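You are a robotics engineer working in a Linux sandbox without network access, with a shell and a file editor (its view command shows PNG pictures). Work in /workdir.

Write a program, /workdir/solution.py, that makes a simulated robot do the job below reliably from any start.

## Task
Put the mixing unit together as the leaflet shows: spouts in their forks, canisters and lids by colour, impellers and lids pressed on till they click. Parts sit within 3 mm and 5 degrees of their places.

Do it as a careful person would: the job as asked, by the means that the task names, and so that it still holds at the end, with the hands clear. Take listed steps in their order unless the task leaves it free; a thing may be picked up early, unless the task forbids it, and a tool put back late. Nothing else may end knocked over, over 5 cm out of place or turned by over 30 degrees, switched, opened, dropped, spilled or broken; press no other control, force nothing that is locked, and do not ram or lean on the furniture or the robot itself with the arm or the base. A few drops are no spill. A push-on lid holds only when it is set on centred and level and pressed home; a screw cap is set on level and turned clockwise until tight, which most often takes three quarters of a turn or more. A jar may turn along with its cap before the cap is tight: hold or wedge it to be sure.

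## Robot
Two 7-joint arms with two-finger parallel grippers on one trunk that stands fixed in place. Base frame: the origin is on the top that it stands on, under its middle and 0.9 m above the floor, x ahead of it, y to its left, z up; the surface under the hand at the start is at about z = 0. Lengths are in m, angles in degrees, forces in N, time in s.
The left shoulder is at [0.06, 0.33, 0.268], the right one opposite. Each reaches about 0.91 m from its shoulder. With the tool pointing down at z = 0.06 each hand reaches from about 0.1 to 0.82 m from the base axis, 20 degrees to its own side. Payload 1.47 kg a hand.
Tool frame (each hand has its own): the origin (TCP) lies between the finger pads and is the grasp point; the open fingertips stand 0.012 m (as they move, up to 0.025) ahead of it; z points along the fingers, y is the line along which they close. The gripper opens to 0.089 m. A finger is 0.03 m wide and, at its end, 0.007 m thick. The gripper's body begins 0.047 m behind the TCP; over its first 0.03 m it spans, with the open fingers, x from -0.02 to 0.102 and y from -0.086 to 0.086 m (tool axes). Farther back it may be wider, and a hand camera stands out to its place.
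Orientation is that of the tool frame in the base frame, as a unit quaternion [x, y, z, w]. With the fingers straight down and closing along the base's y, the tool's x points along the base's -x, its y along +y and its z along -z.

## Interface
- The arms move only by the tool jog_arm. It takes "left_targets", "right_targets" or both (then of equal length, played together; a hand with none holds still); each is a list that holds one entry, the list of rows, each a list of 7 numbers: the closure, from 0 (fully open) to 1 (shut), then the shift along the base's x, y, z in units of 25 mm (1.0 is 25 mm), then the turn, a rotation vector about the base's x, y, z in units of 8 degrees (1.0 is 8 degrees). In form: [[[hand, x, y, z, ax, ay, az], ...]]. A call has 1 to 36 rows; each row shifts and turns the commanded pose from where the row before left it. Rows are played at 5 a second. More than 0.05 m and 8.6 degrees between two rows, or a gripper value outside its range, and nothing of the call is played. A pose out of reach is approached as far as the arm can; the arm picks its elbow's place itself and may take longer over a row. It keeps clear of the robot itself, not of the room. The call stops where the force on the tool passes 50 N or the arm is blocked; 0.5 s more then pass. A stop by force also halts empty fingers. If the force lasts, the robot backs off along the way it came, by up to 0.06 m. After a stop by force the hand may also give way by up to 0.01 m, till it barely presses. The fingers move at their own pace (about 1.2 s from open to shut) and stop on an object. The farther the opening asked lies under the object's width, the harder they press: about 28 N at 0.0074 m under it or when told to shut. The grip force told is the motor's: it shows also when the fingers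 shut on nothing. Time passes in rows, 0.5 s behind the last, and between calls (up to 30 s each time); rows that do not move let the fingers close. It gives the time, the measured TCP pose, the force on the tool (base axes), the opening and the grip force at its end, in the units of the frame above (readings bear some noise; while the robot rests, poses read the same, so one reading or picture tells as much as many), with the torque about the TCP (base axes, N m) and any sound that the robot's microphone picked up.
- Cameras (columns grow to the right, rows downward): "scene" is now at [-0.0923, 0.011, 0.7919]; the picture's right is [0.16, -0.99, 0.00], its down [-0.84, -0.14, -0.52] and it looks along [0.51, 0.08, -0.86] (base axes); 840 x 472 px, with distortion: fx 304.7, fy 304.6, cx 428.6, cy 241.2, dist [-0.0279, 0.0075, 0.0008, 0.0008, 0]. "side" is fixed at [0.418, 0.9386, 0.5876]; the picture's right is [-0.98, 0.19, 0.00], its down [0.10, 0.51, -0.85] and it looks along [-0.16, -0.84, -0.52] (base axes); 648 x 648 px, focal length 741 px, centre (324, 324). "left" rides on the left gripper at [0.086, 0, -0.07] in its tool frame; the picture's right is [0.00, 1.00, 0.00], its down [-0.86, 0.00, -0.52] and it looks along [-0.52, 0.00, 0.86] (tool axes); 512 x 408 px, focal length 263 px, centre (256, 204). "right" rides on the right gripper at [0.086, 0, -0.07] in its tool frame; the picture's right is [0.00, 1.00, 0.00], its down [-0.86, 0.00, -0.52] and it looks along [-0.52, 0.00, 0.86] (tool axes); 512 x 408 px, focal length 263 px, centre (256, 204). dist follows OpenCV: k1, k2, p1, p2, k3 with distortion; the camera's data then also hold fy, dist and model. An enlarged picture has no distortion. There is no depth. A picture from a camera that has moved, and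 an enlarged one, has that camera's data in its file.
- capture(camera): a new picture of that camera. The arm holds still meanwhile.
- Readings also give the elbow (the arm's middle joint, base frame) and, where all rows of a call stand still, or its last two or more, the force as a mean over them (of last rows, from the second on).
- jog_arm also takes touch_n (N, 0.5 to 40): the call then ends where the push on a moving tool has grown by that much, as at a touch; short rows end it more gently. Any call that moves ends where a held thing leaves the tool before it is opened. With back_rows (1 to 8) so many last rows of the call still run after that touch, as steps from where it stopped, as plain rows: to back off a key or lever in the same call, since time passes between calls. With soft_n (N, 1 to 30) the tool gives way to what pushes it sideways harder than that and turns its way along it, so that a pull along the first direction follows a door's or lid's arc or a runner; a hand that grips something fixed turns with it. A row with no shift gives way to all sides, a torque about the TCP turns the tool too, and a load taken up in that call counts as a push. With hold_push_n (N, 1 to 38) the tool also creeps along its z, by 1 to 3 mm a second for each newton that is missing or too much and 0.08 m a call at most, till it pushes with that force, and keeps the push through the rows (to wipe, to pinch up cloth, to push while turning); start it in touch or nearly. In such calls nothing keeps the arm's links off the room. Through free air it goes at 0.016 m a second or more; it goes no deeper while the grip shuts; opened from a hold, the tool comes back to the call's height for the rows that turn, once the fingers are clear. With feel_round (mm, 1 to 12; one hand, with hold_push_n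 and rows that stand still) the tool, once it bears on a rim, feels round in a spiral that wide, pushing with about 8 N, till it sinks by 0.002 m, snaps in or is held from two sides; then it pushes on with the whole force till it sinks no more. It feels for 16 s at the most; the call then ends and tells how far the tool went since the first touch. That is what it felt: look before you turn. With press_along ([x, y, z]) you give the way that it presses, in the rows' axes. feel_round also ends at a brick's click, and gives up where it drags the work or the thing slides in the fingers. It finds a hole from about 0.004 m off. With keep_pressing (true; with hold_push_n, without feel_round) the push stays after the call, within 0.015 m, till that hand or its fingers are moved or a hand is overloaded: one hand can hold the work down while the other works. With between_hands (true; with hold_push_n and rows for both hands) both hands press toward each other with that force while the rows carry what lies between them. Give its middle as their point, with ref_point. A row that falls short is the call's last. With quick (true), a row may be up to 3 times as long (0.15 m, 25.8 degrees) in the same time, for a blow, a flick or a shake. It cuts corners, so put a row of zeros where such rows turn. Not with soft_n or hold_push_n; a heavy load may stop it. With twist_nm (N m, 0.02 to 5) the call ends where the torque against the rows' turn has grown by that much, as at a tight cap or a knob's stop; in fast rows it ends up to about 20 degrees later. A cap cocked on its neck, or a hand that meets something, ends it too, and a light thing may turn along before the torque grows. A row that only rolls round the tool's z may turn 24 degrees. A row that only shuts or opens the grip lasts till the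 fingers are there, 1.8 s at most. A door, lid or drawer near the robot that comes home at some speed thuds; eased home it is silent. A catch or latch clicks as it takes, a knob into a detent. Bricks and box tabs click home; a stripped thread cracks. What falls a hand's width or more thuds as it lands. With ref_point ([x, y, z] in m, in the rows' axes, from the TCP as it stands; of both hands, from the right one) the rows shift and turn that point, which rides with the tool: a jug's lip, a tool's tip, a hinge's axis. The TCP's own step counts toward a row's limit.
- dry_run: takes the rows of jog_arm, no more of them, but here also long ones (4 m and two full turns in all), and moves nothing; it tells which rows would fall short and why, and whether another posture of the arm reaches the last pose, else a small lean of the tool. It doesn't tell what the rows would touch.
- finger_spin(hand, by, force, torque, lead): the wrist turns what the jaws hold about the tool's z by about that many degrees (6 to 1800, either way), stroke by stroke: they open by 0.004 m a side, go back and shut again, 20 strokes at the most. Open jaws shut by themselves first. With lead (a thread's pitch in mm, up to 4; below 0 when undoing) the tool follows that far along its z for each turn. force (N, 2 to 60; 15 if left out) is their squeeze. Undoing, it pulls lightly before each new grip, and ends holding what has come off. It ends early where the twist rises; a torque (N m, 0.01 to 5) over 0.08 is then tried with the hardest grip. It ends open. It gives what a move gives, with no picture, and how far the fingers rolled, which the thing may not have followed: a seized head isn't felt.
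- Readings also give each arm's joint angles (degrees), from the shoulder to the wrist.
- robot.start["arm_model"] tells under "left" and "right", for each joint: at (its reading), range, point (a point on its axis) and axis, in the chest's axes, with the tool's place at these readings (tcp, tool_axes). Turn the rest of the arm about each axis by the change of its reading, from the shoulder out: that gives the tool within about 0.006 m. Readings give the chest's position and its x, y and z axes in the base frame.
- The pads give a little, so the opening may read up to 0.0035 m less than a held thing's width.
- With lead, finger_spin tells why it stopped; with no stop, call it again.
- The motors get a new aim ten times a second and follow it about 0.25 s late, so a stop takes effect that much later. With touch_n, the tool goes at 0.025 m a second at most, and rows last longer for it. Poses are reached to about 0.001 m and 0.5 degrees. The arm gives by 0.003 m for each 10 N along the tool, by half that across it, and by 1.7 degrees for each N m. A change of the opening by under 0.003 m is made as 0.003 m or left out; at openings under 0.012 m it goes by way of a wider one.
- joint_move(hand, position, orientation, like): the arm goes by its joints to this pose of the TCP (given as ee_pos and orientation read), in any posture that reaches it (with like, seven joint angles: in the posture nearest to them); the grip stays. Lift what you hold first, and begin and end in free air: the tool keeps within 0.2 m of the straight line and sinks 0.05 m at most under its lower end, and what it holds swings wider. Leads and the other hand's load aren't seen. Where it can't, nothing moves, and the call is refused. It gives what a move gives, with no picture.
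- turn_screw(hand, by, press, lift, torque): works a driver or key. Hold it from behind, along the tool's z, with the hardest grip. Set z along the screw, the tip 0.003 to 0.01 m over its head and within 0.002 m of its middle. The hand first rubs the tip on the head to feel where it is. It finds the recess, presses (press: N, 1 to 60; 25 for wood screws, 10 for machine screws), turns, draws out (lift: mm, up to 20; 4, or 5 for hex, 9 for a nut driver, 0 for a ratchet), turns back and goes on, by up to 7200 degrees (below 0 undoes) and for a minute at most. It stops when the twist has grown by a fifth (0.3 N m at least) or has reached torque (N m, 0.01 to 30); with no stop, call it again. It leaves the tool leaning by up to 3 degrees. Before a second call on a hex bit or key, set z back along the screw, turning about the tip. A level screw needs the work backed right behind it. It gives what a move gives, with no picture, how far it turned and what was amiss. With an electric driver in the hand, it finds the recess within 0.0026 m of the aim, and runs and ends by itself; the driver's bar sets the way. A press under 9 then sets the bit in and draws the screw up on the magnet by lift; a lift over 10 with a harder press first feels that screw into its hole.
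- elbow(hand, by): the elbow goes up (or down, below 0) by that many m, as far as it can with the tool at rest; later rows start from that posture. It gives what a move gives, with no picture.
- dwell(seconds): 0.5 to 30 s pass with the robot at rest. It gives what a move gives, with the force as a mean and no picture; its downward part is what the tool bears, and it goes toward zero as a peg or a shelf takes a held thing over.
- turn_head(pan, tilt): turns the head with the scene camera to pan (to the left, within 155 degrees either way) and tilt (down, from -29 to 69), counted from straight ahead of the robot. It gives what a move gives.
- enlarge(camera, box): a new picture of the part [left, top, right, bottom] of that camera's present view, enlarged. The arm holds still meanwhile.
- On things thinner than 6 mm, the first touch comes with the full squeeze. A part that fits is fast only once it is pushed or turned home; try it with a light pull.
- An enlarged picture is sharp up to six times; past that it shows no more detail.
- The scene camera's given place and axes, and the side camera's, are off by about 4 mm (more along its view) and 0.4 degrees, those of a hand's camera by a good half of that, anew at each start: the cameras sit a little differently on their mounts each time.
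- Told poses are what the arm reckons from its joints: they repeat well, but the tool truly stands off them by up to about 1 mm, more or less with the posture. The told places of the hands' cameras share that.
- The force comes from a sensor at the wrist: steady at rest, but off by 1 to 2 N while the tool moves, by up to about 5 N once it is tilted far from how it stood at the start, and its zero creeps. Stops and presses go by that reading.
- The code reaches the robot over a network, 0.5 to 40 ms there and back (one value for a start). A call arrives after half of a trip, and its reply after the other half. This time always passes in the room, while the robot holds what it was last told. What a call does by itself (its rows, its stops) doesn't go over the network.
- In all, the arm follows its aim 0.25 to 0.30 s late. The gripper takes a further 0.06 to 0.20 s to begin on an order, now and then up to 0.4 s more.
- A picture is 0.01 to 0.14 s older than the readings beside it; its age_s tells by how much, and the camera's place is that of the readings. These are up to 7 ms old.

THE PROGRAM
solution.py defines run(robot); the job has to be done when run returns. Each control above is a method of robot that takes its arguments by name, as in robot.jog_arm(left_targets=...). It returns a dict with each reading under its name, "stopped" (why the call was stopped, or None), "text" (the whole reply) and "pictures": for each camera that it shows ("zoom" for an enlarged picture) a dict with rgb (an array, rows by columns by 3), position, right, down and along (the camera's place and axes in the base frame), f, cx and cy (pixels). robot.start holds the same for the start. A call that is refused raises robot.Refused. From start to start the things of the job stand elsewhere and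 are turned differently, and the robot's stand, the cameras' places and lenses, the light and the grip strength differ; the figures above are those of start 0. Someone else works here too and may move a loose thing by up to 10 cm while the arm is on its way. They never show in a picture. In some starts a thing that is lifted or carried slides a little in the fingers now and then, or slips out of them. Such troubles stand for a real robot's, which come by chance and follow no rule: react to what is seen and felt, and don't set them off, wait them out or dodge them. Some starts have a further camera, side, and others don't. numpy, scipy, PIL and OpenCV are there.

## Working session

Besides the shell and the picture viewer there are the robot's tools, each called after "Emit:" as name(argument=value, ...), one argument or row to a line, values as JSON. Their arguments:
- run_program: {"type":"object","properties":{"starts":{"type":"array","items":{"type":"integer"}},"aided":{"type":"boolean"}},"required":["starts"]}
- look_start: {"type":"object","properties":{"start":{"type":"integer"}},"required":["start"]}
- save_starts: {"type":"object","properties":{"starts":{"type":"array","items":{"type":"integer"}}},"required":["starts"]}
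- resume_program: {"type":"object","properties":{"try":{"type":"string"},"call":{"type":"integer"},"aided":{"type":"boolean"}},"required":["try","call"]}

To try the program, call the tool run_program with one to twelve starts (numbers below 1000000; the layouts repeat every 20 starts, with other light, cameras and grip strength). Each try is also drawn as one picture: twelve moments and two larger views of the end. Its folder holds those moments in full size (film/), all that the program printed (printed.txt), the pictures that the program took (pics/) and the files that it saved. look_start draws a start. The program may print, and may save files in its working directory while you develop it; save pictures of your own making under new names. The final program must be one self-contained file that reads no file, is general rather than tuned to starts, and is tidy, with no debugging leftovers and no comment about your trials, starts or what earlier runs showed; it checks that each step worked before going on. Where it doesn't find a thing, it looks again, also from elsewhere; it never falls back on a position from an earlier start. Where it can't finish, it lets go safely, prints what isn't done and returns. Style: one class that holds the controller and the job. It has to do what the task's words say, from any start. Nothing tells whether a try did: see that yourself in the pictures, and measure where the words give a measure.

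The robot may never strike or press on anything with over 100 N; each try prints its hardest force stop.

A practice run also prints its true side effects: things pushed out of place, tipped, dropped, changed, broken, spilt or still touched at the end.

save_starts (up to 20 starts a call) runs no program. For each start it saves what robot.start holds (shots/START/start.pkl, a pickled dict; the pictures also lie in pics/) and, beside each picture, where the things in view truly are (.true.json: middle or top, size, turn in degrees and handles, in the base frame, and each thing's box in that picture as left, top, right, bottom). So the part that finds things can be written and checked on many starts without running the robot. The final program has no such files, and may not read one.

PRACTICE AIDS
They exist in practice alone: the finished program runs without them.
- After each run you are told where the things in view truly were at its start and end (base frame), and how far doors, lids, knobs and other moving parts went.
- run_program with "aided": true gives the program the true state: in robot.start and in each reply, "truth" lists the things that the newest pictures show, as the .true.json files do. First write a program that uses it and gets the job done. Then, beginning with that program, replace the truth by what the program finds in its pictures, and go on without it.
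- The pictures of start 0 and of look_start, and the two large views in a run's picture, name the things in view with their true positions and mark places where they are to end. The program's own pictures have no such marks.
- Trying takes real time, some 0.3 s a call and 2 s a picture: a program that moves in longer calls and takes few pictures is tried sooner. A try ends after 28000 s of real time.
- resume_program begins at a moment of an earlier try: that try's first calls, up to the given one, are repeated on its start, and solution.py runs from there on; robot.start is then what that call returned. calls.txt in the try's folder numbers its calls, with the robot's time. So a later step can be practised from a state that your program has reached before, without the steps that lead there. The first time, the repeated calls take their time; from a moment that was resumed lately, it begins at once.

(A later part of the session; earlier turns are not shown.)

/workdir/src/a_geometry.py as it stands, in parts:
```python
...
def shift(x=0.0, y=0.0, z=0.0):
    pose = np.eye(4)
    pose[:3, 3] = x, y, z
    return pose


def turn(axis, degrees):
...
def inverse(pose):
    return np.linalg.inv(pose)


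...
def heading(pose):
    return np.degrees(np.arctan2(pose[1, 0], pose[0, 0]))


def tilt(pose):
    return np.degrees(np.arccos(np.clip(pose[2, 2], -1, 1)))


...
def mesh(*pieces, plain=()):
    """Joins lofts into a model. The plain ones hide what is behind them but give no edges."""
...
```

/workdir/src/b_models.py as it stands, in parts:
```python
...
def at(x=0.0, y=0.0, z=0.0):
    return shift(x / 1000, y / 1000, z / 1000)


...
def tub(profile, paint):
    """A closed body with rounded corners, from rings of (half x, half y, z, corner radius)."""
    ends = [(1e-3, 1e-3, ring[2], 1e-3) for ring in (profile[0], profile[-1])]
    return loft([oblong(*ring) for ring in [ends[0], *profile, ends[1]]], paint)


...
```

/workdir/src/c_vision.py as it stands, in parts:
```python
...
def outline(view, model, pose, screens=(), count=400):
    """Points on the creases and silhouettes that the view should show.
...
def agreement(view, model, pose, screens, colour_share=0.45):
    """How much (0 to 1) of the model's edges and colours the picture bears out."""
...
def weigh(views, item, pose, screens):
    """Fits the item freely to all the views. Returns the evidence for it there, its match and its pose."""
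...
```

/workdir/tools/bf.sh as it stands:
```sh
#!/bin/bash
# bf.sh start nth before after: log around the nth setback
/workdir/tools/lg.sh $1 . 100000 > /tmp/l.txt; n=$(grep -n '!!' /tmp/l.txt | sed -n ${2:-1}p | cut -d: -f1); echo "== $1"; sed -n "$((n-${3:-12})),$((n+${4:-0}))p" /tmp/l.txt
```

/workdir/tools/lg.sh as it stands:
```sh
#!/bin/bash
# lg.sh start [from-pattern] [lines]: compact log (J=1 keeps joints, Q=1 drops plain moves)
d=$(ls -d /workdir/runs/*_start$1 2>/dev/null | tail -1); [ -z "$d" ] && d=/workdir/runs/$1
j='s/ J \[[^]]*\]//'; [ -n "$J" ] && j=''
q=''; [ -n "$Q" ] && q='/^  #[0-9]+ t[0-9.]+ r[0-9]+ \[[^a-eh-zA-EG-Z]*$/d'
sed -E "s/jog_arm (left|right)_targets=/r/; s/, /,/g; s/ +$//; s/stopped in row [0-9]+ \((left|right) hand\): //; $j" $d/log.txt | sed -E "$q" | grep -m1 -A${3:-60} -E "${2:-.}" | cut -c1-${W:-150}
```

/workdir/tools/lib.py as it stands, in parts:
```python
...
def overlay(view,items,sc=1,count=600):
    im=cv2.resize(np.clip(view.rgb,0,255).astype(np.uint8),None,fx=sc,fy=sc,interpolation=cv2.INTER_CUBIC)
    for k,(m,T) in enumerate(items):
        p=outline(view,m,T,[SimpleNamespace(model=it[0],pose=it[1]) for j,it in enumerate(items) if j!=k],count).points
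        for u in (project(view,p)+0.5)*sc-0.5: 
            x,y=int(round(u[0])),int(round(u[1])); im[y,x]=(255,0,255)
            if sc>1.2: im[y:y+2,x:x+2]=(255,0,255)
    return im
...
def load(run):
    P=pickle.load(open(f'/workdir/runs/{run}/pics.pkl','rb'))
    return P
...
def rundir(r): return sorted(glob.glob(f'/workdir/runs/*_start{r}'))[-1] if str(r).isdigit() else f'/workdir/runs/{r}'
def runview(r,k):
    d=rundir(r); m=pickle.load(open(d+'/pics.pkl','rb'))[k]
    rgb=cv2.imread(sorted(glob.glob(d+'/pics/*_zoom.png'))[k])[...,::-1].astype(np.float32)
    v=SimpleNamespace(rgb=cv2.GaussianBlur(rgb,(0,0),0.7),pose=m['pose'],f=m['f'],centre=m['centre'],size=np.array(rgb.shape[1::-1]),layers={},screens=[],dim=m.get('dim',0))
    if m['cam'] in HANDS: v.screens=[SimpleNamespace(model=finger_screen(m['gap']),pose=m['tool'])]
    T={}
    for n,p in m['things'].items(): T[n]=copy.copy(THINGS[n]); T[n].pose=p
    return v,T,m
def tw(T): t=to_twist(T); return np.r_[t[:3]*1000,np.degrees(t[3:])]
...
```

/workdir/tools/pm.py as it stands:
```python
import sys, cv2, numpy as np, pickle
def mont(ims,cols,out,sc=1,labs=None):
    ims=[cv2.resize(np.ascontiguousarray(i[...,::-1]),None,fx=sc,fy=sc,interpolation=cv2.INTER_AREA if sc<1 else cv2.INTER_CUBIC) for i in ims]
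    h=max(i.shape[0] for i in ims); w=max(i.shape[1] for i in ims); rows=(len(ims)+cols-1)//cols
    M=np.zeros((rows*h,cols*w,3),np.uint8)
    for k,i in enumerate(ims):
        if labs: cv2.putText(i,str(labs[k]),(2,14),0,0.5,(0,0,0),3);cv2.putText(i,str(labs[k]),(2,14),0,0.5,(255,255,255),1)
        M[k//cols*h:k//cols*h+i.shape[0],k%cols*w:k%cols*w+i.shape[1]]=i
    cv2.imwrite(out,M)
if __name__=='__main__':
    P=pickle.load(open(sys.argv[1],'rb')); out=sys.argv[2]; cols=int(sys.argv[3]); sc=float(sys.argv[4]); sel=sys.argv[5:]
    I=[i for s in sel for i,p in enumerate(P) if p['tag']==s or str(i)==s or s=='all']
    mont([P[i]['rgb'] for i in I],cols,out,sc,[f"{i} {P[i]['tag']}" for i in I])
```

Emit:
run_program(
  starts=[60,61,63,66,74,79],
  aided=true,
)

```text
start 60: the program ran to its end; ended at 1646 s after 404 calls; force stops 0; side effects: none; picture: runs/023_start60/film.png
truly, at the start (base frame, m): mixer chassis middle [0.222, 0.113, 0.063], turned 101.0 degrees; mixer drip pan middle [0.195, 0.36, 0.014], turned -90.0 degrees; blue whipper chamber middle [0.204, -0.08, 0.025], turned -90.0 degrees; white mixer funnel middle [0.293, -0.075, 0.023], turned -90.0 degrees; black steam cover middle [0.38, -0.075, 0.012], turned -90.0 degrees; green tea canister middle [0.306, 0.367, 0.039], turned 82.0 degrees; blue whipper chamber middle [0.204, -0.165, 0.025], turned -90.0 degrees; white mixer funnel middle [0.293, -0.162, 0.023], turned -90.0 degrees; black steam cover middle [0.38, -0.162, 0.012], turned -90.0 degrees; brown coffee canister middle [0.331, 0.293, 0.039], turned -90.0 degrees; red impeller middle [0.212, -0.255, 0.015], turned -45.0 degrees; green canister lid middle [0.36, -0.25, 0.012], turned -90.0 degrees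; red impeller middle [0.265, -0.247, 0.015], turned -90.0 degrees; brown canister lid middle [0.317, 0.456, 0.012], turned 77.0 degrees; mixing unit leaflet middle [0.555, -0.18, 0.133], turned -90.0 degrees; yellow draining tray middle [0.28, -0.16, 0.006], turned -90.0 degrees
truly, at the end (base frame, m): mixer chassis middle [0.222, 0.113, 0.063], turned 101.0 degrees; mixer drip pan middle [0.194, 0.35, 0.014], turned -93.0 degrees; blue whipper chamber middle [0.204, -0.08, 0.025], turned -90.0 degrees; white mixer funnel middle [0.293, -0.075, 0.023], turned -90.0 degrees; black steam cover middle [0.38, -0.075, 0.012], turned -90.0 degrees; green tea canister middle [0.306, 0.367, 0.039], turned 83.0 degrees; blue whipper chamber middle [0.204, -0.165, 0.025], turned -90.0 degrees; white mixer funnel middle [0.293, -0.162, 0.023], turned -90.0 degrees; black steam cover middle [0.38, -0.162, 0.012], turned -90.0 degrees; brown coffee canister middle [0.331, 0.293, 0.039], turned -90.0 degrees; red impeller middle [0.212, -0.255, 0.015], turned -45.0 degrees; green canister lid middle [0.36, -0.25, 0.012], turned -90.0 degrees; red impeller middle [0.265, -0.247, 0.015], turned -90.0 degrees; brown canister lid middle [0.317, 0.456, 0.012], turned 77.0 degrees; chai jug middle [0.25, 0.691, 0.05], turned 90.0 degrees; sugar cube middle [0.243, 0.836, 0.01], turned 90.0 degrees
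pan: DROPPED
pan: it is not to be seen
pan: it is not to be seen
pan: it is not to be seen
pan: it is not to be seen
pan: it is not to be seen
Not mounted: pan, tea impeller, coffee impeller, tea chamber, coffee chamber, tea funnel, coffee funnel, tea cover, coffee cover, tea canister, coffee canister, tea lid, coffee lid

start 61: the program ran to its end; ended at 1094 s after 635 calls; force stops 0; side effects: none; picture: runs/023_start61/film.png
truly, at the start (base frame, m): mixer chassis middle [0.32, 0.06, 0.063], turned -90.0 degrees; mixer drip pan middle [0.245, 0.31, 0.014], turned -90.0 degrees; blue whipper chamber middle [0.254, -0.13, 0.025], turned -90.0 degrees; white mixer funnel middle [0.343, -0.125, 0.023], turned -90.0 degrees; black steam cover middle [0.429, -0.112, 0.012], turned -27.0 degrees; green tea canister middle [0.381, 0.33, 0.039], turned -90.0 degrees; blue whipper chamber middle [0.231, -0.196, 0.025], turned 85.0 degrees; white mixer funnel middle [0.334, -0.22, 0.023], turned -2.0 degrees; black steam cover middle [0.43, -0.212, 0.012], turned -90.0 degrees; brown coffee canister middle [0.381, 0.243, 0.039], turned -90.0 degrees; red impeller middle [0.199, -0.3, 0.015], turned -113.0 degrees; green canister lid middle [0.41, -0.3, 0.012], turned -90.0 degrees; red impeller middle [0.319, -0.312, 0.015], turned 11.0 degrees; brown canister lid middle [0.366, 0.423, 0.012], turned 117.0 degrees; mixing unit leaflet middle [0.605, -0.23, 0.133], turned -90.0 degrees; samosa middle [0.57, 0.115, 0.032], turned 90.0 degrees
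truly, at the end (base frame, m): mixer chassis middle [0.32, 0.06, 0.063], turned -90.0 degrees; mixer drip pan middle [0.232, 0.06, 0.018], turned 90.0 degrees; blue whipper chamber middle [0.281, 0.11, 0.061], turned -90.0 degrees; white mixer funnel middle [0.302, 0.011, 0.093], turned 93.0 degrees; black steam cover middle [0.303, 0.011, 0.114], turned 112.0 degrees; green tea canister middle [0.36, 0.11, 0.151], turned -90.0 degrees; blue whipper chamber middle [0.282, 0.011, 0.061], turned -90.0 degrees; white mixer funnel middle [0.302, 0.11, 0.093], turned 178.0 degrees; black steam cover middle [0.302, 0.11, 0.114], turned 90.0 degrees; brown coffee canister middle [0.36, 0.009, 0.151], turned -90.0 degrees; red impeller middle [0.302, 0.01, 0.059], turned 58.0 degrees; green canister lid middle [0.384, 0.11, 0.188], turned 89.0 degrees; red impeller middle [0.302, 0.11, 0.059], turned -165.0 degrees; brown canister lid middle [0.386, 0.01, 0.194], turned 90.0 degrees; chai jug middle [0.3, 0.641, 0.05], turned 90.0 degrees; sugar bowl middle [0.28, 0.8, 0.019], turned 90.0 degrees
pan: DROPPED
tea canister: DROPPED
coffee lid: it slipped out of the fingers
coffee lid: it does not go home
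coffee lid: it does not go home
coffee lid: it does not go home
coffee lid: it does not go home
coffee lid: it does not go home
Not mounted: coffee lid

start 63: the program ran to its end; ended at 1601 s after 806 calls; force stops 0; side effects: none; picture: runs/023_start63/film.png
truly, at the start (base frame, m): mixer chassis middle [0.32, 0.21, 0.063], turned -90.0 degrees; mixer drip pan middle [0.258, 0.562, 0.014], turned -180.0 degrees; blue whipper chamber middle [0.254, 0.02, 0.025], turned -90.0 degrees; white mixer funnel middle [0.363, 0.041, 0.023], turned -50.0 degrees; black steam cover middle [0.452, 0.019, 0.013], turned -39.0 degrees; green tea canister middle [0.381, 0.48, 0.039], turned -90.0 degrees; blue whipper chamber middle [0.254, -0.065, 0.025], turned -90.0 degrees; white mixer funnel middle [0.343, -0.062, 0.023], turned -90.0 degrees; black steam cover middle [0.43, -0.062, 0.012], turned -90.0 degrees; brown coffee canister middle [0.381, 0.393, 0.039], turned -90.0 degrees; red impeller middle [0.207, -0.164, 0.015], turned -89.0 degrees; green canister lid middle [0.41, -0.15, 0.012], turned -90.0 degrees; red impeller middle [0.316, -0.131, 0.015], turned -130.0 degrees; brown canister lid middle [0.412, 0.578, 0.012], turned 100.0 degrees; mixing unit leaflet middle [0.605, -0.08, 0.133], turned -90.0 degrees; yellow draining tray middle [0.33, -0.06, 0.006], turned -90.0 degrees
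truly, at the end (base frame, m): mixer chassis middle [0.32, 0.21, 0.063], turned -90.0 degrees; mixer drip pan middle [0.233, 0.209, 0.018], turned -90.0 degrees; blue whipper chamber middle [0.282, 0.16, 0.061], turned -90.0 degrees; white mixer funnel middle [0.302, 0.16, 0.093], turned -80.0 degrees; black steam cover middle [0.302, 0.159, 0.114], turned 147.0 degrees; green tea canister middle [0.36, 0.26, 0.151], turned -90.0 degrees; blue whipper chamber middle [0.281, 0.261, 0.061], turned -90.0 degrees; white mixer funnel middle [0.302, 0.26, 0.093], turned 148.0 degrees; black steam cover middle [0.302, 0.259, 0.114], turned 90.0 degrees; brown coffee canister middle [0.228, 0.439, 0.034], turned 0.0 degrees; red impeller middle [0.302, 0.16, 0.059], turned 111.0 degrees; green canister lid middle [0.41, -0.15, 0.012], turned -90.0 degrees; red impeller middle [0.302, 0.26, 0.059], turned 70.0 degrees; brown canister lid middle [0.412, 0.578, 0.012], turned 100.0 degrees; chai jug middle [0.3, 0.791, 0.05], turned 90.0 degrees; yellow canister tray middle [0.33, 0.48, 0.006], turned -90.0 degrees
pan: DROPPED
coffee chamber: DROPPED
tea funnel: DROPPED
coffee canister: DROPPED
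coffee canister: it is not where it was
coffee canister: the fingers did not close on it
coffee canister: the fingers did not close on it
coffee canister: it slipped out of the fingers
coffee canister: it is not where it was
Not mounted: coffee canister, tea lid, coffee lid

start 66: the program ran to its end; ended at 1231 s after 684 calls; force stops 0; side effects: none; picture: runs/023_start66/film.png
truly, at the start (base frame, m): mixer chassis middle [0.27, 0.06, 0.063], turned -90.0 degrees; mixer drip pan middle [0.196, 0.374, 0.014], turned -70.0 degrees; blue whipper chamber middle [0.15, -0.117, 0.025], turned -125.0 degrees; white mixer funnel middle [0.293, -0.125, 0.023], turned -90.0 degrees; black steam cover middle [0.368, -0.137, 0.012], turned -91.0 degrees; green tea canister middle [0.331, 0.33, 0.039], turned -90.0 degrees; blue whipper chamber middle [0.182, -0.217, 0.025], turned -68.0 degrees; white mixer funnel middle [0.293, -0.212, 0.023], turned -90.0 degrees; black steam cover middle [0.38, -0.212, 0.012], turned -90.0 degrees; brown coffee canister middle [0.331, 0.243, 0.039], turned -90.0 degrees; red impeller middle [0.205, -0.307, 0.015], turned -173.0 degrees; green canister lid middle [0.341, -0.3, 0.012], turned -3.0 degrees; red impeller middle [0.265, -0.297, 0.015], turned -90.0 degrees; brown canister lid middle [0.355, 0.417, 0.012], turned -90.0 degrees; samosa middle [0.52, 0.115, 0.032], turned 90.0 degrees; snack plate middle [0.55, 0.115, 0.011], turned -180.0 degrees
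truly, at the end (base frame, m): mixer chassis middle [0.27, 0.06, 0.063], turned -90.0 degrees; mixer drip pan middle [0.183, 0.06, 0.018], turned 90.0 degrees; blue whipper chamber middle [0.231, 0.01, 0.061], turned -90.0 degrees; white mixer funnel middle [0.252, 0.109, 0.093], turned 70.0 degrees; black steam cover middle [0.253, 0.109, 0.114], turned -51.0 degrees; green tea canister middle [0.309, 0.11, 0.151], turned -90.0 degrees; blue whipper chamber middle [0.231, 0.11, 0.061], turned -90.0 degrees; white mixer funnel middle [0.252, 0.01, 0.093], turned 15.0 degrees; black steam cover middle [0.252, 0.01, 0.114], turned 142.0 degrees; brown coffee canister middle [0.31, 0.009, 0.151], turned -90.0 degrees; red impeller middle [0.252, 0.01, 0.059], turned 109.0 degrees; green canister lid middle [0.334, 0.11, 0.188], turned 90.0 degrees; red impeller middle [0.252, 0.11, 0.059], turned -162.0 degrees; brown canister lid middle [0.335, 0.009, 0.188], turned -90.0 degrees; chai jug middle [0.25, 0.641, 0.05], turned 90.0 degrees; sugar cube middle [0.243, 0.786, 0.01], turned 90.0 degrees
pan: DROPPED
tea impeller: DROPPED
coffee impeller: it is not where it was
coffee cover: DROPPED
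coffee lid: DROPPED
coffee lid: it does not go home
coffee lid: it does not go home

start 74: the program ran to its end; ended at 1441 s after 714 calls; force stops 0; side effects: none; picture: runs/023_start74/film.png
truly, at the start (base frame, m): mixer chassis middle [0.32, 0.06, 0.063], turned -90.0 degrees; mixer drip pan middle [0.245, 0.31, 0.014], turned -90.0 degrees; blue whipper chamber middle [0.208, -0.111, 0.025], turned -137.0 degrees; white mixer funnel middle [0.353, -0.121, 0.023], turned 81.0 degrees; black steam cover middle [0.439, -0.108, 0.012], turned -173.0 degrees; green tea canister middle [0.381, 0.33, 0.039], turned -90.0 degrees; blue whipper chamber middle [0.208, -0.223, 0.025], turned -174.0 degrees; white mixer funnel middle [0.343, -0.212, 0.023], turned -90.0 degrees; black steam cover middle [0.43, -0.212, 0.012], turned -90.0 degrees; brown coffee canister middle [0.366, 0.229, 0.039], turned -87.0 degrees; red impeller middle [0.221, -0.313, 0.015], turned 84.0 degrees; green canister lid middle [0.41, -0.3, 0.012], turned -90.0 degrees; red impeller middle [0.315, -0.297, 0.015], turned -90.0 degrees; brown canister lid middle [0.405, 0.417, 0.012], turned -90.0 degrees; mixing unit leaflet middle [0.605, -0.23, 0.133], turned -90.0 degrees; yellow draining tray middle [0.33, -0.21, 0.006], turned -90.0 degrees
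truly, at the end (base frame, m): mixer chassis middle [0.32, 0.06, 0.063], turned -90.0 degrees; mixer drip pan middle [0.232, 0.061, 0.018], turned 90.0 degrees; blue whipper chamber middle [0.281, 0.01, 0.061], turned -90.0 degrees; white mixer funnel middle [0.302, 0.009, 0.093], turned 122.0 degrees; black steam cover middle [0.303, 0.11, 0.114], turned -44.0 degrees; green tea canister middle [0.36, 0.11, 0.151], turned -90.0 degrees; blue whipper chamber middle [0.282, 0.11, 0.061], turned -90.0 degrees; white mixer funnel middle [0.303, 0.11, 0.093], turned 14.0 degrees; black steam cover middle [0.302, 0.009, 0.114], turned 90.0 degrees; brown coffee canister middle [0.36, 0.01, 0.151], turned -90.0 degrees; red impeller middle [0.302, 0.01, 0.059], turned -108.0 degrees; green canister lid middle [0.384, 0.11, 0.188], turned 90.0 degrees; red impeller middle [0.302, 0.11, 0.059], turned 90.0 degrees; brown canister lid middle [0.384, 0.01, 0.188], turned 90.0 degrees; chai jug middle [0.3, 0.641, 0.05], turned 90.0 degrees; sugar cube middle [0.293, 0.786, 0.01], turned 90.0 degrees
tea chamber: DROPPED
coffee chamber: it is not where it was
coffee chamber: something is in its way
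tea funnel: DROPPED
tea canister: DROPPED
coffee canister: it slipped out of the fingers
tea lid: DROPPED
coffee lid: it slipped out of the fingers

start 79: the program ran to its end; ended at 689 s after 334 calls; force stops 1, the hardest at 50 N; side effects: none; picture: runs/023_start79/film.png
truly, at the start (base frame, m): mixer chassis middle [0.27, 0.06, 0.063], turned -90.0 degrees; mixer drip pan middle [0.185, 0.377, 0.014], turned -97.0 degrees; blue whipper chamber middle [0.194, -0.118, 0.025], turned -36.0 degrees; white mixer funnel middle [0.293, -0.125, 0.023], turned -90.0 degrees; black steam cover middle [0.393, -0.122, 0.012], turned 173.0 degrees; green tea canister middle [0.331, 0.33, 0.039], turned -90.0 degrees; blue whipper chamber middle [0.204, -0.215, 0.025], turned -90.0 degrees; white mixer funnel middle [0.293, -0.212, 0.023], turned -90.0 degrees; black steam cover middle [0.384, -0.229, 0.012], turned 84.0 degrees; brown coffee canister middle [0.331, 0.243, 0.039], turned -90.0 degrees; red impeller middle [0.15, -0.273, 0.015], turned 136.0 degrees; green canister lid middle [0.36, -0.3, 0.012], turned -90.0 degrees; red impeller middle [0.232, -0.306, 0.015], turned -66.0 degrees; brown canister lid middle [0.316, 0.431, 0.012], turned 81.0 degrees; mixing unit leaflet middle [0.555, -0.23, 0.133], turned -90.0 degrees; yellow draining tray middle [0.28, -0.21, 0.006], turned -90.0 degrees
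truly, at the end (base frame, m): mixer chassis middle [0.27, 0.06, 0.063], turned -90.0 degrees; mixer drip pan middle [0.183, 0.059, 0.018], turned -90.0 degrees; blue whipper chamber middle [0.194, -0.118, 0.025], turned -36.0 degrees; white mixer funnel middle [0.293, -0.125, 0.023], turned -90.0 degrees; black steam cover middle [0.393, -0.122, 0.012], turned 173.0 degrees; green tea canister middle [0.331, 0.33, 0.039], turned -90.0 degrees; blue whipper chamber middle [0.212, -0.171, 0.025], turned -92.0 degrees; white mixer funnel middle [0.293, -0.212, 0.023], turned -90.0 degrees; black steam cover middle [0.384, -0.229, 0.012], turned 84.0 degrees; brown coffee canister middle [0.331, 0.243, 0.039], turned -90.0 degrees; red impeller middle [0.15, -0.273, 0.015], turned 136.0 degrees; green canister lid middle [0.36, -0.3, 0.012], turned -90.0 degrees; red impeller middle [0.196, -0.217, 0.014], turned 158.0 degrees; brown canister lid middle [0.316, 0.431, 0.012], turned 81.0 degrees; chai jug middle [0.25, 0.641, 0.05], turned 90.0 degrees; sugar cube middle [0.243, 0.786, 0.01], turned 90.0 degrees
tea impeller: DROPPED
tea impeller: something is in the fingers' way
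tea impeller: something is in the fingers' way
tea impeller: something is in the fingers' way
tea impeller: something is in the fingers' way
tea impeller: stopped in row 14 (right hand): the force on the tool passed its limit at 50 N (the readings are from after the stop); the commanded pose is now the measured one
Not mounted: tea impeller, coffee impeller, tea chamber, coffee chamber, tea funnel, coffee funnel, tea cover, coffee cover, tea canister, coffee canister, tea lid, coffee lid
```

```bash
cd /workdir && cat > tools/hl.sh <<'E'
#!/bin/bash
# hl.sh start [lines] [from-pattern]: hunt-related log lines
/workdir/tools/lg.sh $1 "${3:-.}" 100000 | grep -E "DROP |!!|tumble|TRUE|^ hunt|^ examine|^ set_down|  lean ([4-9].|1..)|proud" | grep -v DROPPED | sed -E 's/ +tumble [a-z ]+seed/  tb/; s/\.0([],])/\1/g; s/([0-9])\.[0-9]([, )])/\1\2/g' | head -${2:-40}
E
chmod +x tools/hl.sh; tools/hl.sh 60 14; echo; tools/hl.sh 61 32; echo; tools/hl.sh 66 40
```

```text
 DROP pan (194,336,98 h0 t0)
 hunt pan left
  tb [199,353,34] ev 496 0.90 (194,350,3 h176 t2) T3 11.6s
 examine pan left
    TRUE [0.194,0.35,0.014] yaw -93 tilt 0 mine None
  tb [227,341,98] ev 497 0.90 (194,350,3 h176 t2) T3 10.8s
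 examine pan left
    TRUE [0.194,0.35,0.014] yaw -93 tilt 0 mine None
  tb [19,169,126] ev 15 0.34 (-64,183,72 h71 t38) T142 9.7s
  tb [107,185,182] ev 42 0.47 (51,190,158 h-126 t37) T143 10.5s
 examine pan left
  tb [187,285,18] ev 496 0.90 (194,350,3 h176 t2) T3 11.3s
 examine pan left
    TRUE [0.194,0.35,0.014] yaw -93 tilt 0 mine None

 DROP pan (303,94,158 h-136 t0)
 hunt pan left
  tb [184,102,26] ev 420 0.82 (197,82,11 h36 t10) T10 11.0s
 examine pan left
  tb [195,83,21] ev 896 0.78 (198,83,13 h37 t12) T13 12.7s
    TRUE [0.196,0.083,0.023] yaw 126 tilt 13 mine [0.1958,0.0831,0.0227]
    proud 0.0
    proud -0.4
    proud 0.2
 DROP tea canister (383,110,166 h-179 t0)
 hunt tea canister left
  tb [384,114,174] ev 222 0.78 (384,110,115 h179 t0) T0 10.4s
 examine tea canister left
  tb [385,110,151] ev 436 0.84 (384,109,115 h179 t0) T0 11.8s
    TRUE [0.36,0.11,0.151] yaw -90 tilt 0 mine [0.3843,0.1099,0.1505]
    proud -0.2
 !! it slipped out of the fingers
 hunt coffee lid left
  tb [475,542,34] ev 0 0.36 (474,541,12 h-91 t4) T176 8.8s
  tb [547,522,30] ev 0 0.34 (545,523,-4 h-0 t5) T6 7.8s
  tb [503,506,26] ev 0 0.34 (490,524,12 h-0 t3) T176 8.2s
  tb [483,530,78] ev -2 0.29 (459,536,52 h-130 t69) T111 9.1s
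  tb [559,566,34] ev -0 0.29 (571,541,-4 h82 t10) T10 8.9s
  tb [471,586,22] ev 0 0.32 (473,541,11 h-90 t5) T174 9.1s
  tb [423,306,22] ev 85 0.79 (424,304,-3 h175 t1) T1 8.0s
 examine coffee lid left
  tb [425,304,4] ev 185 0.69 (424,304,-2 h175 t0) T1 9.7s
 !! it does not go home
 hunt coffee lid left
  tb [380,14,206] ev 112 0.79 (383,10,181 h-0 t0) T1 8.5s
 examine coffee lid left
  tb [383,10,189] ev 88 0.49 (383,10,178 h179 t2) T3 8.5s

 DROP pan (340,114,152 h-128 t0)
 hunt pan left
  tb [301,146,142] ev 496 0.78 (334,117,124 h50 t0) T0 11.5s
 examine pan left
  tb [334,118,134] ev 1066 0.86 (334,117,124 h50 t0) T0 12.3s
    TRUE [0.335,0.118,0.135] yaw 140 tilt 0 mine [0.3347,0.1178,0.1347]
    proud -0.2
 DROP tea impeller (250,110,148 h-69 t0)
 hunt tea impeller left
  tb [251,110,66] ev 39 0.78 (252,110,49 h34 t0) T0 6.5s
 examine tea impeller left
  tb [252,110,60] ev 118 0.80 (252,110,49 h-153 t0) T0 8.4s
    TRUE [0.252,0.11,0.06] yaw -162 tilt 0 mine [0.2522,0.1101,0.0604]
    proud -0.2
 !! it is not where it was
    proud 0.2
 DROP coffee cover (369,-164,137 h28 t0)
 hunt coffee cover right
  tb [362,-141,18] ev 44 0.60 (355,-157,2 h140 t0) T1 5.5s
 examine coffee cover right
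  tb [356,-158,10] ev 177 0.68 (355,-157,3 h-23 t0) T0 5.9s
    TRUE [0.356,-0.157,0.012] yaw -62 tilt 0 mine [0.3559,-0.1574,0.0113]
    proud 0.1
 DROP coffee lid (357,417,193 h0 t2)
 hunt coffee lid left
  tb [430,534,34] ev 0 0.32 (439,524,13 h-0 t6) T174 8.3s
  tb [426,606,34] ev -0 0.24 (401,616,-10 h-90 t67) T67 8.1s
  tb [482,522,26] ev 0 0.37 (439,524,12 h0 t7) T172 8.1s
  tb [442,538,78] ev 6 0.33 (402,546,34 h92 t68) T111 9.7s
  tb [438,614,78] ev -0 0.23 (438,600,68 h-86 t72) T72 8.3s
  tb [358,414,26] ev 99 0.85 (354,411,-2 h-74 t1) T1 7.5s
 examine coffee lid left
  tb [354,412,5] ev 243 0.77 (354,411,-2 h-74 t0) T0 7.9s
    TRUE [0.354,0.412,0.012] yaw 15 tilt 180 mine [0.3542,0.4118,0.0053]
 !! it does not go home
 hunt coffee lid left
  tb [326,10,206] ev 94 0.72 (334,9,180 h-179 t0) T1 9.0s
 examine coffee lid left
  tb [334,10,188] ev 186 0.67 (334,9,179 h-179 t1) T1 9.3s
    TRUE [0.334,0.01,0.194] yaw -90 tilt 180 mine [0.3343,0.0094,0.187]
```

```bash
cd /workdir/tools && export OMP_NUM_THREADS=1 && cat > ex.py <<'E'
# ex.py scale start:name[:nth[r]] ... : pictures of the nth examine of that part
from lib import *
ims=[];labs=[]
for a in sys.argv[2:]:
    r,name,n=(a.split(':')+['0'])[:3]; P=pickle.load(open(rundir(r)+'/pics.pkl','rb'))
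    G=[list(g) for k,g in itertools.groupby(range(len(P)),lambda k:P[k]['step']) if k=='examine '+name][int(n.rstrip('r'))][-3:]
    print(a,G)
    for k in G:
        v,T,m=runview(r,k); ims.append(overlay(v,[] if n.endswith('r') else [(THINGS[x].model,p) for x,s,p in m['fits'][-1:]],float(sys.argv[1]),250)); labs.append(f'{r}:{k}')
mont(ims,6 if float(sys.argv[1])<0.55 else 3,'/workdir/tmp/m.png',1,labs)
E
python ex.py 0.6 "66:coffee lid:0r" "66:coffee lid:1r" "61:coffee lid:1r"
```

```text
66:coffee lid:0r [123, 124, 125]
66:coffee lid:1r [137, 138, 139]
61:coffee lid:1r [124, 125, 126]
```

View /workdir/tmp/m.png

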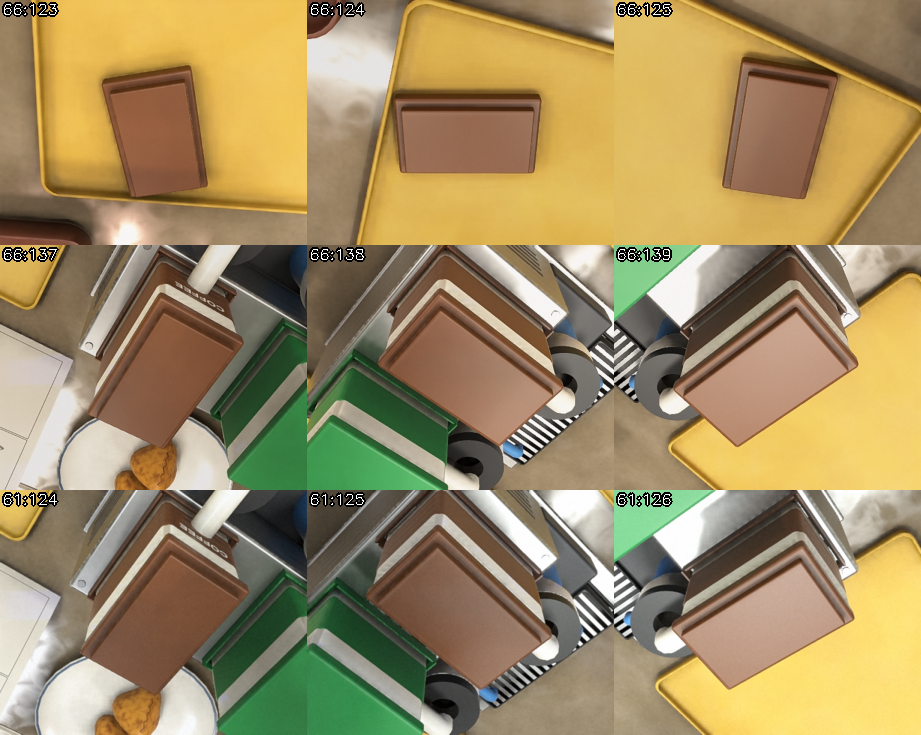

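```bash
cd /workdir/tools && export OMP_NUM_THREADS=1 && cat > t14.py <<'E'
from lib import *
ims=[]
for r,ks in (('023_start66',[123,124,125]),('023_start66',[137,138,139]),('023_start61',[124,125,126])):
    V=[runview(r,k) for k in ks]; views=[v[0] for v in V]; it=THINGS['coffee lid']; scr=list(V[-1][1].values()); p=V[0][2]['fits'][-1][2]
    w=at(z=it.waist)
    for q in (p,p@w@turn('x',180)@inverse(w)):
        e,s,q=weigh(views,it,q,scr); print(r,f'{e:.0f} {s:.2f}',(q[:3,3]*1000).round(1),round(tilt(q)),[outline(v,it.model,q,scr).length for v in views],[round(agreement(v,it.model,q,scr,0),2) for v in views],[round(agreement(v,it.model,q,scr,1),2) for v in views])
    ims+=[overlay(views[1],[(it.model,q)],1.5,200)[100:520,100:640]]
mont(ims,3,'/workdir/tmp/m.png',1,['']*3)
E
python t14.py
```

```text
023_start66 243 0.77 [354.2 411.8  -2.2] 0 [801, 794, 864] [np.float64(0.69), np.float64(0.83), np.float64(0.86)] [np.float64(0.66), np.float64(0.78), np.float64(0.83)]
023_start66 66 0.41 [354.8 411.8  20.5] 179 [987, 933, 1080] [np.float64(0.58), np.float64(0.28), np.float64(0.44)] [np.float64(0.53), np.float64(0.25), np.float64(0.41)]
023_start66 186 0.67 [334.3   9.4 179.5] 1 [759, 819, 810] [np.float64(0.7), np.float64(0.48), np.float64(0.86)] [np.float64(0.7), np.float64(0.47), np.float64(0.83)]
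023_start66 118 0.49 [334.    9.7 201.9] 177 [1116, 1041, 1008] [np.float64(0.52), np.float64(0.59), np.float64(0.39)] [np.float64(0.51), np.float64(0.57), np.float64(0.36)]
023_start61 142 0.59 [382.8  10.9 179.2] 3 [681, 831, 792] [np.float64(0.63), np.float64(0.58), np.float64(0.73)] [np.float64(0.61), np.float64(0.56), np.float64(0.53)]
023_start61 84 0.43 [382.8  10.8 202.1] 177 [1170, 1065, 1029] [np.float64(0.46), np.float64(0.59), np.float64(0.36)] [np.float64(0.44), np.float64(0.54), np.float64(0.25)]
```

View /workdir/tmp/m.png

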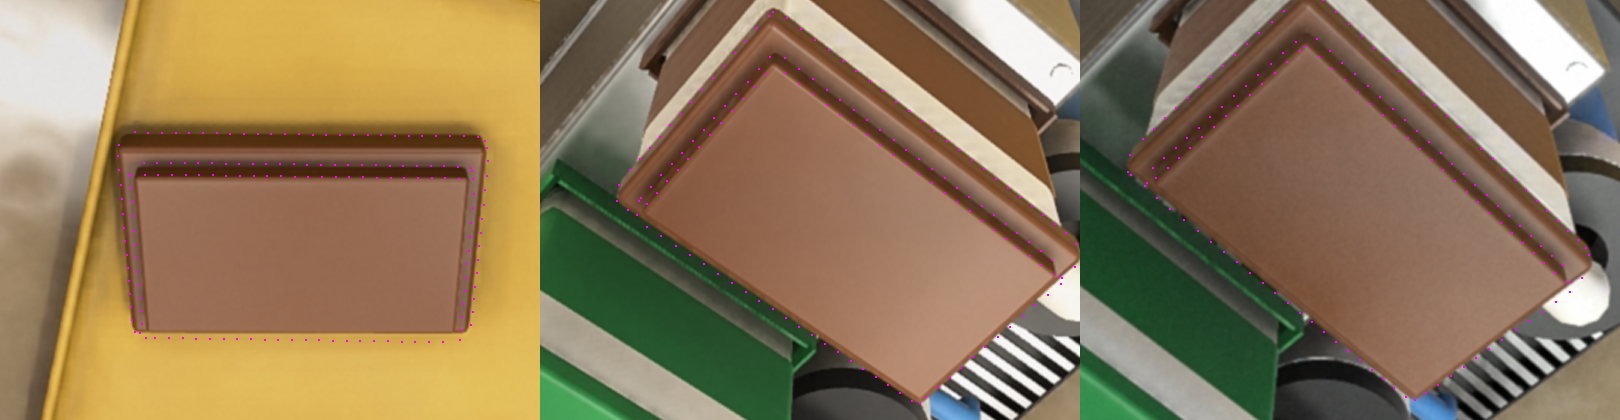

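```bash
cd /workdir/tools && export OMP_NUM_THREADS=1 && cat > t15.py <<'E'
from lib import *
def lid(hx,hy,z0,r=0.8):
    edge = [(1.6, 6), (0.5, 6.5), (0, 7.6), (0, 13.4), (0.3, 14.7), (1.6, 15)]
    profile = [(hx, hy, z0, r), (hx, hy, 6, r)] + [(43.25 - e, 26.85 - e, z, 1.62 - e) for e, z in edge]
    return mesh(tub(profile,'brown'))
S=[]
for r,ks in (('023_start66',[123,124,125]),('023_start66',[137,138,139]),('023_start61',[124,125,126])):
    V=[runview(r,k) for k in ks]; views=[v[0] for v in V]; it=copy.copy(THINGS['coffee lid']); scr=list(V[-1][1].values()); p=V[0][2]['fits'][-1][2]
    w=at(z=it.waist); p=shift(*p[:2,3],-0.002 if p[2,3]<0.1 else 0.180)@turn('z',heading(p)); S.append([views,scr,p@w@turn('x',180)@inverse(w)])
x=[38,21.5,0]
for rep in range(3):
    for i,vals in enumerate((np.arange(37,40,0.25),np.arange(20.5,23.5,0.25),np.arange(-1,2.1,0.25))):
        R=[]
        for v in vals:
            x[i]=v; m=lid(*x); R.append(np.mean([agreement(vw,m,q,[],0) for views,scr,q in S for vw in views]))
        x[i]=float(vals[np.argmax(R)])
    it.model=it.detail=lid(*x)
    for s in S:
        e,sc,s[2]=weigh(s[0],it,s[2],s[1]); print(x,f'{e:.0f} {sc:.2f}',(s[2][:3,3]*1000).round(1),round(tilt(s[2])))
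E
python t15.py; cd ..; tools/hl.sh 63 60; echo; tools/hl.sh 74 50
```

```text
[38.75, 22.0, 0.5] 294 0.78 [354.2 411.9  19. ] 180
[38.75, 22.0, 0.5] 282 0.70 [334.1   9.3 201.2] 180
[38.75, 22.0, 0.5] 234 0.63 [382.8  10.5 201.3] 180
[38.75, 22.0, 0.5] 293 0.77 [354.2 411.9  19. ] 180
[38.75, 22.0, 0.5] 281 0.70 [334.1   9.3 201.2] 180
[38.75, 22.0, 0.5] 234 0.63 [382.8  10.5 201.3] 180
[38.75, 22.0, 0.5] 294 0.78 [354.2 411.9  19. ] 180
[38.75, 22.0, 0.5] 280 0.70 [334.1   9.3 201.2] 180
[38.75, 22.0, 0.5] 234 0.63 [382.8  10.5 201.3] 180
 DROP pan (257,562,148 h90 t0)
 hunt pan left
  tb [221,562,26] ev 473 0.85 (258,562,3 h90 t0) T1 11.3s
 examine pan left
  tb [258,562,13] ev 1056 0.84 (258,562,3 h-89 t0) T0 11.8s
    TRUE [0.259,0.562,0.014] yaw -180 tilt 0 mine [0.2588,0.5622,0.0137]
    proud -0.1
    proud 0.1
    proud 0.2
 DROP coffee chamber (276,19,104 h-179 t0)
 hunt coffee chamber left
  tb [272,40,42] ev 96 0.80 (279,39,4 h-171 t0) T0 13.9s
 examine coffee chamber left
  tb [279,39,25] ev 256 0.73 (279,38,4 h-171 t0) T0 19.0s
    TRUE [0.259,0.036,0.025] yaw -82 tilt 0 mine [0.2795,0.0387,0.025]
 DROP tea funnel (351,-27,148 h-14 t0)
 hunt tea funnel left
  tb [359,-64,50] ev 110 0.88 (361,-69,4 h153 t0) T0 5.1s
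 examine tea funnel left
  tb [361,-69,23] ev 180 0.61 (360,-69,4 h-20 t0) T0 5.9s
    TRUE [0.361,-0.069,0.023] yaw -61 tilt 0 mine [0.3606,-0.069,0.023]
 DROP coffee canister (412,354,208 h120 t0)
 hunt coffee canister left
  tb [445,495,54] ev 138 0.85 (433,459,33 h172 t88) T89 10.0s
 examine coffee canister left
  tb [438,494,34] ev 185 0.58 (434,459,34 h172 t89) T89 11.6s
    TRUE [0.415,0.497,0.032] yaw -180 tilt 89 mine [0.4391,0.4939,0.0348]
    lean 90
 set_down coffee canister left
 hunt coffee canister left
  tb [243,459,50] ev 157 0.87 (271,476,29 h-57 t89) T89 12.0s
 examine coffee canister left
  tb [242,458,30] ev 165 0.61 (271,476,29 h-58 t89) T89 10.6s
    TRUE [0.255,0.437,0.03] yaw -172 tilt 90 mine [0.2419,0.458,0.0299]
    lean 90
 set_down coffee canister left
 hunt coffee canister left
  tb [247,431,50] ev 149 0.81 (263,462,29 h-30 t89) T90 12.7s
 examine coffee canister left
  tb [246,432,30] ev 224 0.65 (263,462,30 h-30 t89) T90 12.3s
    TRUE [0.267,0.42,0.03] yaw -153 tilt 90 mine [0.2454,0.4326,0.03]
    lean 89
 set_down coffee canister left
 hunt coffee canister left
  tb [245,425,50] ev 154 0.84 (263,452,29 h-36 t89) T90 12.1s
 examine coffee canister left
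  tb [243,424,30] ev 217 0.65 (263,453,30 h-36 t89) T90 13.0s
    TRUE [0.263,0.41,0.03] yaw -145 tilt 90 mine [0.2432,0.4248,0.0303]
    lean 89
 set_down coffee canister left
 hunt coffee canister left
  tb [245,440,50] ev 154 0.82 (254,471,29 h-13 t89) T90 13.2s
 examine coffee canister left
  tb [246,438,30] ev 209 0.62 (254,471,29 h-13 t90) T90 13.0s
    TRUE [0.27,0.432,0.03] yaw -161 tilt 90 mine [0.2458,0.4377,0.0298]
 !! it is not where it was
 hunt coffee canister left
  tb [245,438,50] ev 159 0.82 (254,471,29 h-13 t89) T90 12.4s
 examine coffee canister left
  tb [246,438,30] ev 187 0.59 (254,471,30 h-13 t90) T90 12.3s

    proud -0.3
    proud 0.0
    proud -0.1
 DROP tea chamber (278,5,125 h159 t0)
 hunt tea chamber left
  tb [242,-51,26] ev 95 0.79 (241,-47,51 h117 t29) T150 20.1s
 examine tea chamber left
  tb [233,-54,33] ev 244 0.75 (241,-47,51 h118 t29) T151 24.5s
    TRUE [0.223,-0.036,0.032] yaw 26 tilt 151 mine [0.2331,-0.0539,0.0329]
    lean 100
 set_down tea chamber left
 hunt tea chamber left
  tb [137,241,26] ev 89 0.86 (138,229,-0 h116 t0) T1 14.6s
 examine tea chamber left
    TRUE [0.131,0.247,0.021] yaw -154 tilt 0 mine None
  tb [117,205,10] ev 89 0.86 (138,229,-0 h116 t0) T1 15.5s
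 examine tea chamber left
    TRUE [0.131,0.247,0.021] yaw -154 tilt 0 mine None
  tb [157,245,66] ev 88 0.86 (138,229,-0 h116 t0) T1 15.1s
 examine tea chamber left
    TRUE [0.131,0.247,0.021] yaw -154 tilt 0 mine None
  tb [165,209,14] ev 89 0.86 (138,229,-0 h116 t0) T1 15.1s
 examine tea chamber left
    TRUE [0.131,0.247,0.021] yaw -154 tilt 0 mine None
  tb [113,277,14] ev 4 0.33 (162,248,31 h131 t88) T91 14.3s
  tb [125,209,54] ev 88 0.86 (138,229,-0 h116 t0) T1 13.0s
 examine tea chamber left
    TRUE [0.131,0.247,0.021] yaw -154 tilt 0 mine None
  tb [153,281,38] ev 89 0.86 (138,229,-0 h116 t0) T1 13.4s
 examine tea chamber left
    TRUE [0.131,0.247,0.021] yaw -154 tilt 0 mine None
  tb [181,249,26] ev 88 0.86 (138,229,-0 h116 t0) T1 13.0s
 examine tea chamber left
    TRUE [0.131,0.247,0.021] yaw -154 tilt 0 mine None
  tb [117,265,58] ev 88 0.86 (138,229,-0 h116 t0) T1 15.4s
 examine tea chamber left
    TRUE [0.131,0.247,0.021] yaw -154 tilt 0 mine None
  tb [93,237,30] ev 89 0.86 (138,229,-0 h116 t0) T1 15.4s
 examine tea chamber left
    TRUE [0.131,0.247,0.021] yaw -154 tilt 0 mine None
  tb [157,289,82] ev -19 0.18 (140,261,38 h-107 t3) T4 14.5s
  tb [169,201,58] ev 88 0.86 (138,229,-0 h116 t0) T1 12.3s
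 examine tea chamber left
    TRUE [0.131,0.247,0.021] yaw -154 tilt 0 mine None
  tb [140,228,26] ev 89 0.93 (140,229,-0 h116 t0) T0 14.1s
 examine tea chamber left
    TRUE [0.131,0.247,0.021] yaw -154 tilt 0 mine None
  tb [160,212,62] ev 89 0.93 (140,229,-0 h116 t0) T0 15.0s
 examine tea chamber left
    TRUE [0.131,0.247,0.021] yaw -154 tilt 0 mine None
```

```bash
cd /workdir && export OMP_NUM_THREADS=1 && J=1 W=190 tools/lg.sh 63 "set_down coffee canister" 24; cd tools; python - <<'E'
from lib import *
P=load('023_start63')
for k,m in enumerate(P):
    if 'set_down coffee can' in m['step']:
        print(k,[(t['centre'],t['tilt'],t['foot_top_z']) for t in m['truth'] if 'coffee' in t['name']],tw(m['tool']),round(tilt(m['things']['coffee canister'])))
E
```

```text
 set_down coffee canister left
  #455 t789.2 r26 [264.7,512.2,105.0] F [-0.1,-0.4,-2.6] g 0.0699 J [-16,38,-38,110,20,110,80]
  #456 pic 120 left f269
    reg coffee canister 0.16 d [0.0 -0.0 0.1 0.0 0.0 0.0]
  #457 t793.9 r13 touch_n=3 [245.8,479.8,59.5] F [0.3,0.2,-2.8] g 0.0699 J [-14,40,-37,118,23,102,78]
 let_go  left
  #458 t794.9 r1 [245.9,479.8,59.3] F [0.3,0.1,-2.4] g 0.0775 J [-14,40,-37,118,23,102,78]
  #460 t796.0 r2 [266.7,516.1,77.1] F [0.0,-0.3,-0.6] g 0.0771 J [-17,43,-37,109,22,108,78]
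 hunt coffee canister left
  #461 t797.3 elbow hand=left by=0.05499999999999999 [266.8,515.8,76.9] F [0.0,0.1,-0.5] g 0.0771 J [-41,36,-11,110,13,103,91]  {'left hand out of reach,approached as far as the arm can': 'r
  #463 t804.4 r32 [285.3,395.3,271.8] F [0.5,0.3,-0.4] g 0.0889 J [6,-52,-15,149,-12,83,-65]
  #464 pic 121 left f269
  #466 t808.3 r16 [314.3,521.8,272.1] F [0.2,0.1,-0.7] g 0.0889 J [-24,-32,-11,138,-6,73,6]
  #467 pic 122 left f269
  #469 t812.1 r16 [184.8,528.2,271.9] F [0.0,-0.2,-0.1] g 0.0889 J [-56,-50,-2,149,-1,81,81]
  #470 pic 123 left f269
    tumble coffee canister seed [243.0,459.0,50.0] ev 157 0.87 (271.3,476.6,29.3 h-57.9 t89.2) T89 12.0s
 examine coffee canister left
  #472 t832.1 r29 [266.9,405.1,199.0] F [0.1,0.4,-0.1] g 0.0889 J [10,-59,-25,162,-22,76,-63]
  #473 pic 124 left f529
  #475 t836.0 r16 [289.1,491.9,198.9] F [0.4,-0.1,-0.3] g 0.0889 J [-17,-39,-17,154,-12,64,10]
  #476 pic 125 left f557
  #478 t839.9 r16 [200.1,499.0,198.6] F [0.3,0.3,-0.4] g 0.0889 J [-49,-54,-2,163,-1,71,86]
  #479 pic 126 left f596
    tumble coffee canister seed [242.0,458.0,30.0] ev 165 0.61 (271.6,476.5,29.6 h-58.1 t89.4) T89 10.6s
120 [([0.287, 0.493, 0.106], 16, [0.065, 0.147])] [ 264.7   512.2   105.    -35.62 -131.94   89.23] 22
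130 [([0.286, 0.493, 0.104], 21, [0.061, 0.146])] [ 265.3   512.7   105.8   -36.01 -132.3    89.19] 22
140 [([0.289, 0.489, 0.106], 21, [0.059, 0.152])] [270.   508.7  106.4  106.96 -38.21 -25.47] 21
150 [([0.291, 0.489, 0.106], 21, [0.059, 0.152])] [276.8  503.3  106.4  106.94 -38.06 -25.06] 21
181 [([0.287, 0.51, 0.107], 22, [0.06, 0.154])] [290.4  543.7  112.8   96.12 -67.33 -44.89] 22
202 [([0.287, 0.492, 0.103], 21, [0.06, 0.145])] [281.1  513.9  104.4   99.92 -58.47 -38.8 ] 21
```

```bash
cd /workdir && export OMP_NUM_THREADS=1 && tools/hl.sh 79 12; tools/bf.sh 79 2 7 0; tools/bf.sh 79 6 8 0; cd tools; python ex.py 0.5 "79:tea impeller:0" "79:tea impeller:4"
```

```text
    proud 0.4
 DROP tea impeller (289,-258,147 h37 t0)
 hunt tea impeller left
  tb [274,-267,14] ev 26 0.64 (283,-263,18 h-57 t67) T112 5.5s
 examine tea impeller right
  tb [273,-267,14] ev 74 0.61 (283,-263,18 h113 t67) T113 7.2s
    TRUE [0.274,-0.267,0.014] yaw 118 tilt 113 mine [0.2736,-0.2671,0.0143]
 !! something is in the fingers' way
 hunt tea impeller left
  tb [274,-268,14] ev 28 0.68 (283,-264,18 h-56 t68) T112 6.1s
 examine tea impeller right
  tb [273,-267,15] ev 101 0.72 (283,-264,18 h-62 t67) T113 7.9s
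== 79
  #124 t247.6 r1 [250.3,659.3,299.6] F [0.1,0.3,-0.2] g 0.0256
  #126 t255.6 r36 [476.3,-101.9,238.0] F [0.4,0.4,-0.5] g 0.0256
  #127 t258.9 r13 [249.5,-267.9,102.7] F [0.2,0.4,-1.0] g 0.0256
  #128 pic 30 left f778
    reg tea impeller 0.79 d [-0.8 -0.1 -0.1 -0.1 0.3 0.1]
    pick left (266.0,-268.5,35.7 h18.6 t13.5) polar [  0.62 -76.05  94.6 ]
  #129 t262.4 r14 touch_n=5 [264.1,-268.7,46.4] F [-0.2,0.2,0.0] g 0.0256 TOUCH
 !! something is in the fingers' way
== 79
 approach tea impeller right
  #328 t674.6 elbow hand=right by=0.05010000000000003 [244.3,-247.7,183.6] F [-0.4,0.4,-0.1] g 0.0887  {'right hand out of reach,approached as far as 
  #329 t676.3 r1 [244.4,-248.4,183.6] F [-0.3,0.7,-0.3] g 0.0256
  #331 t681.3 r22 [213.4,-236.6,103.4] F [0.3,0.9,-0.2] g 0.0256
  #332 pic 84 right f847
    reg tea impeller 0.83 d [-0.2 0.1 0.3 0.0 -0.1 0.0]
    pick right (200.2,-224.8,35.8 h113.8 t14.0) polar [ 0.2  19.36 94.41]
  #333 t684.7 r14 touch_n=5 [202.5,-226.8,44.7] F [-1.6,0.6,2.1] g 0.0256 the force on the tool passed its limit at 50 N (the readings are from after 
 !! the force on the tool passed its limit at 50 N (the readings are from after the stop); the commanded pose is now the measured one
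79:tea impeller:0 [27, 28, 29]
79:tea impeller:4 [70, 71, 72]
```

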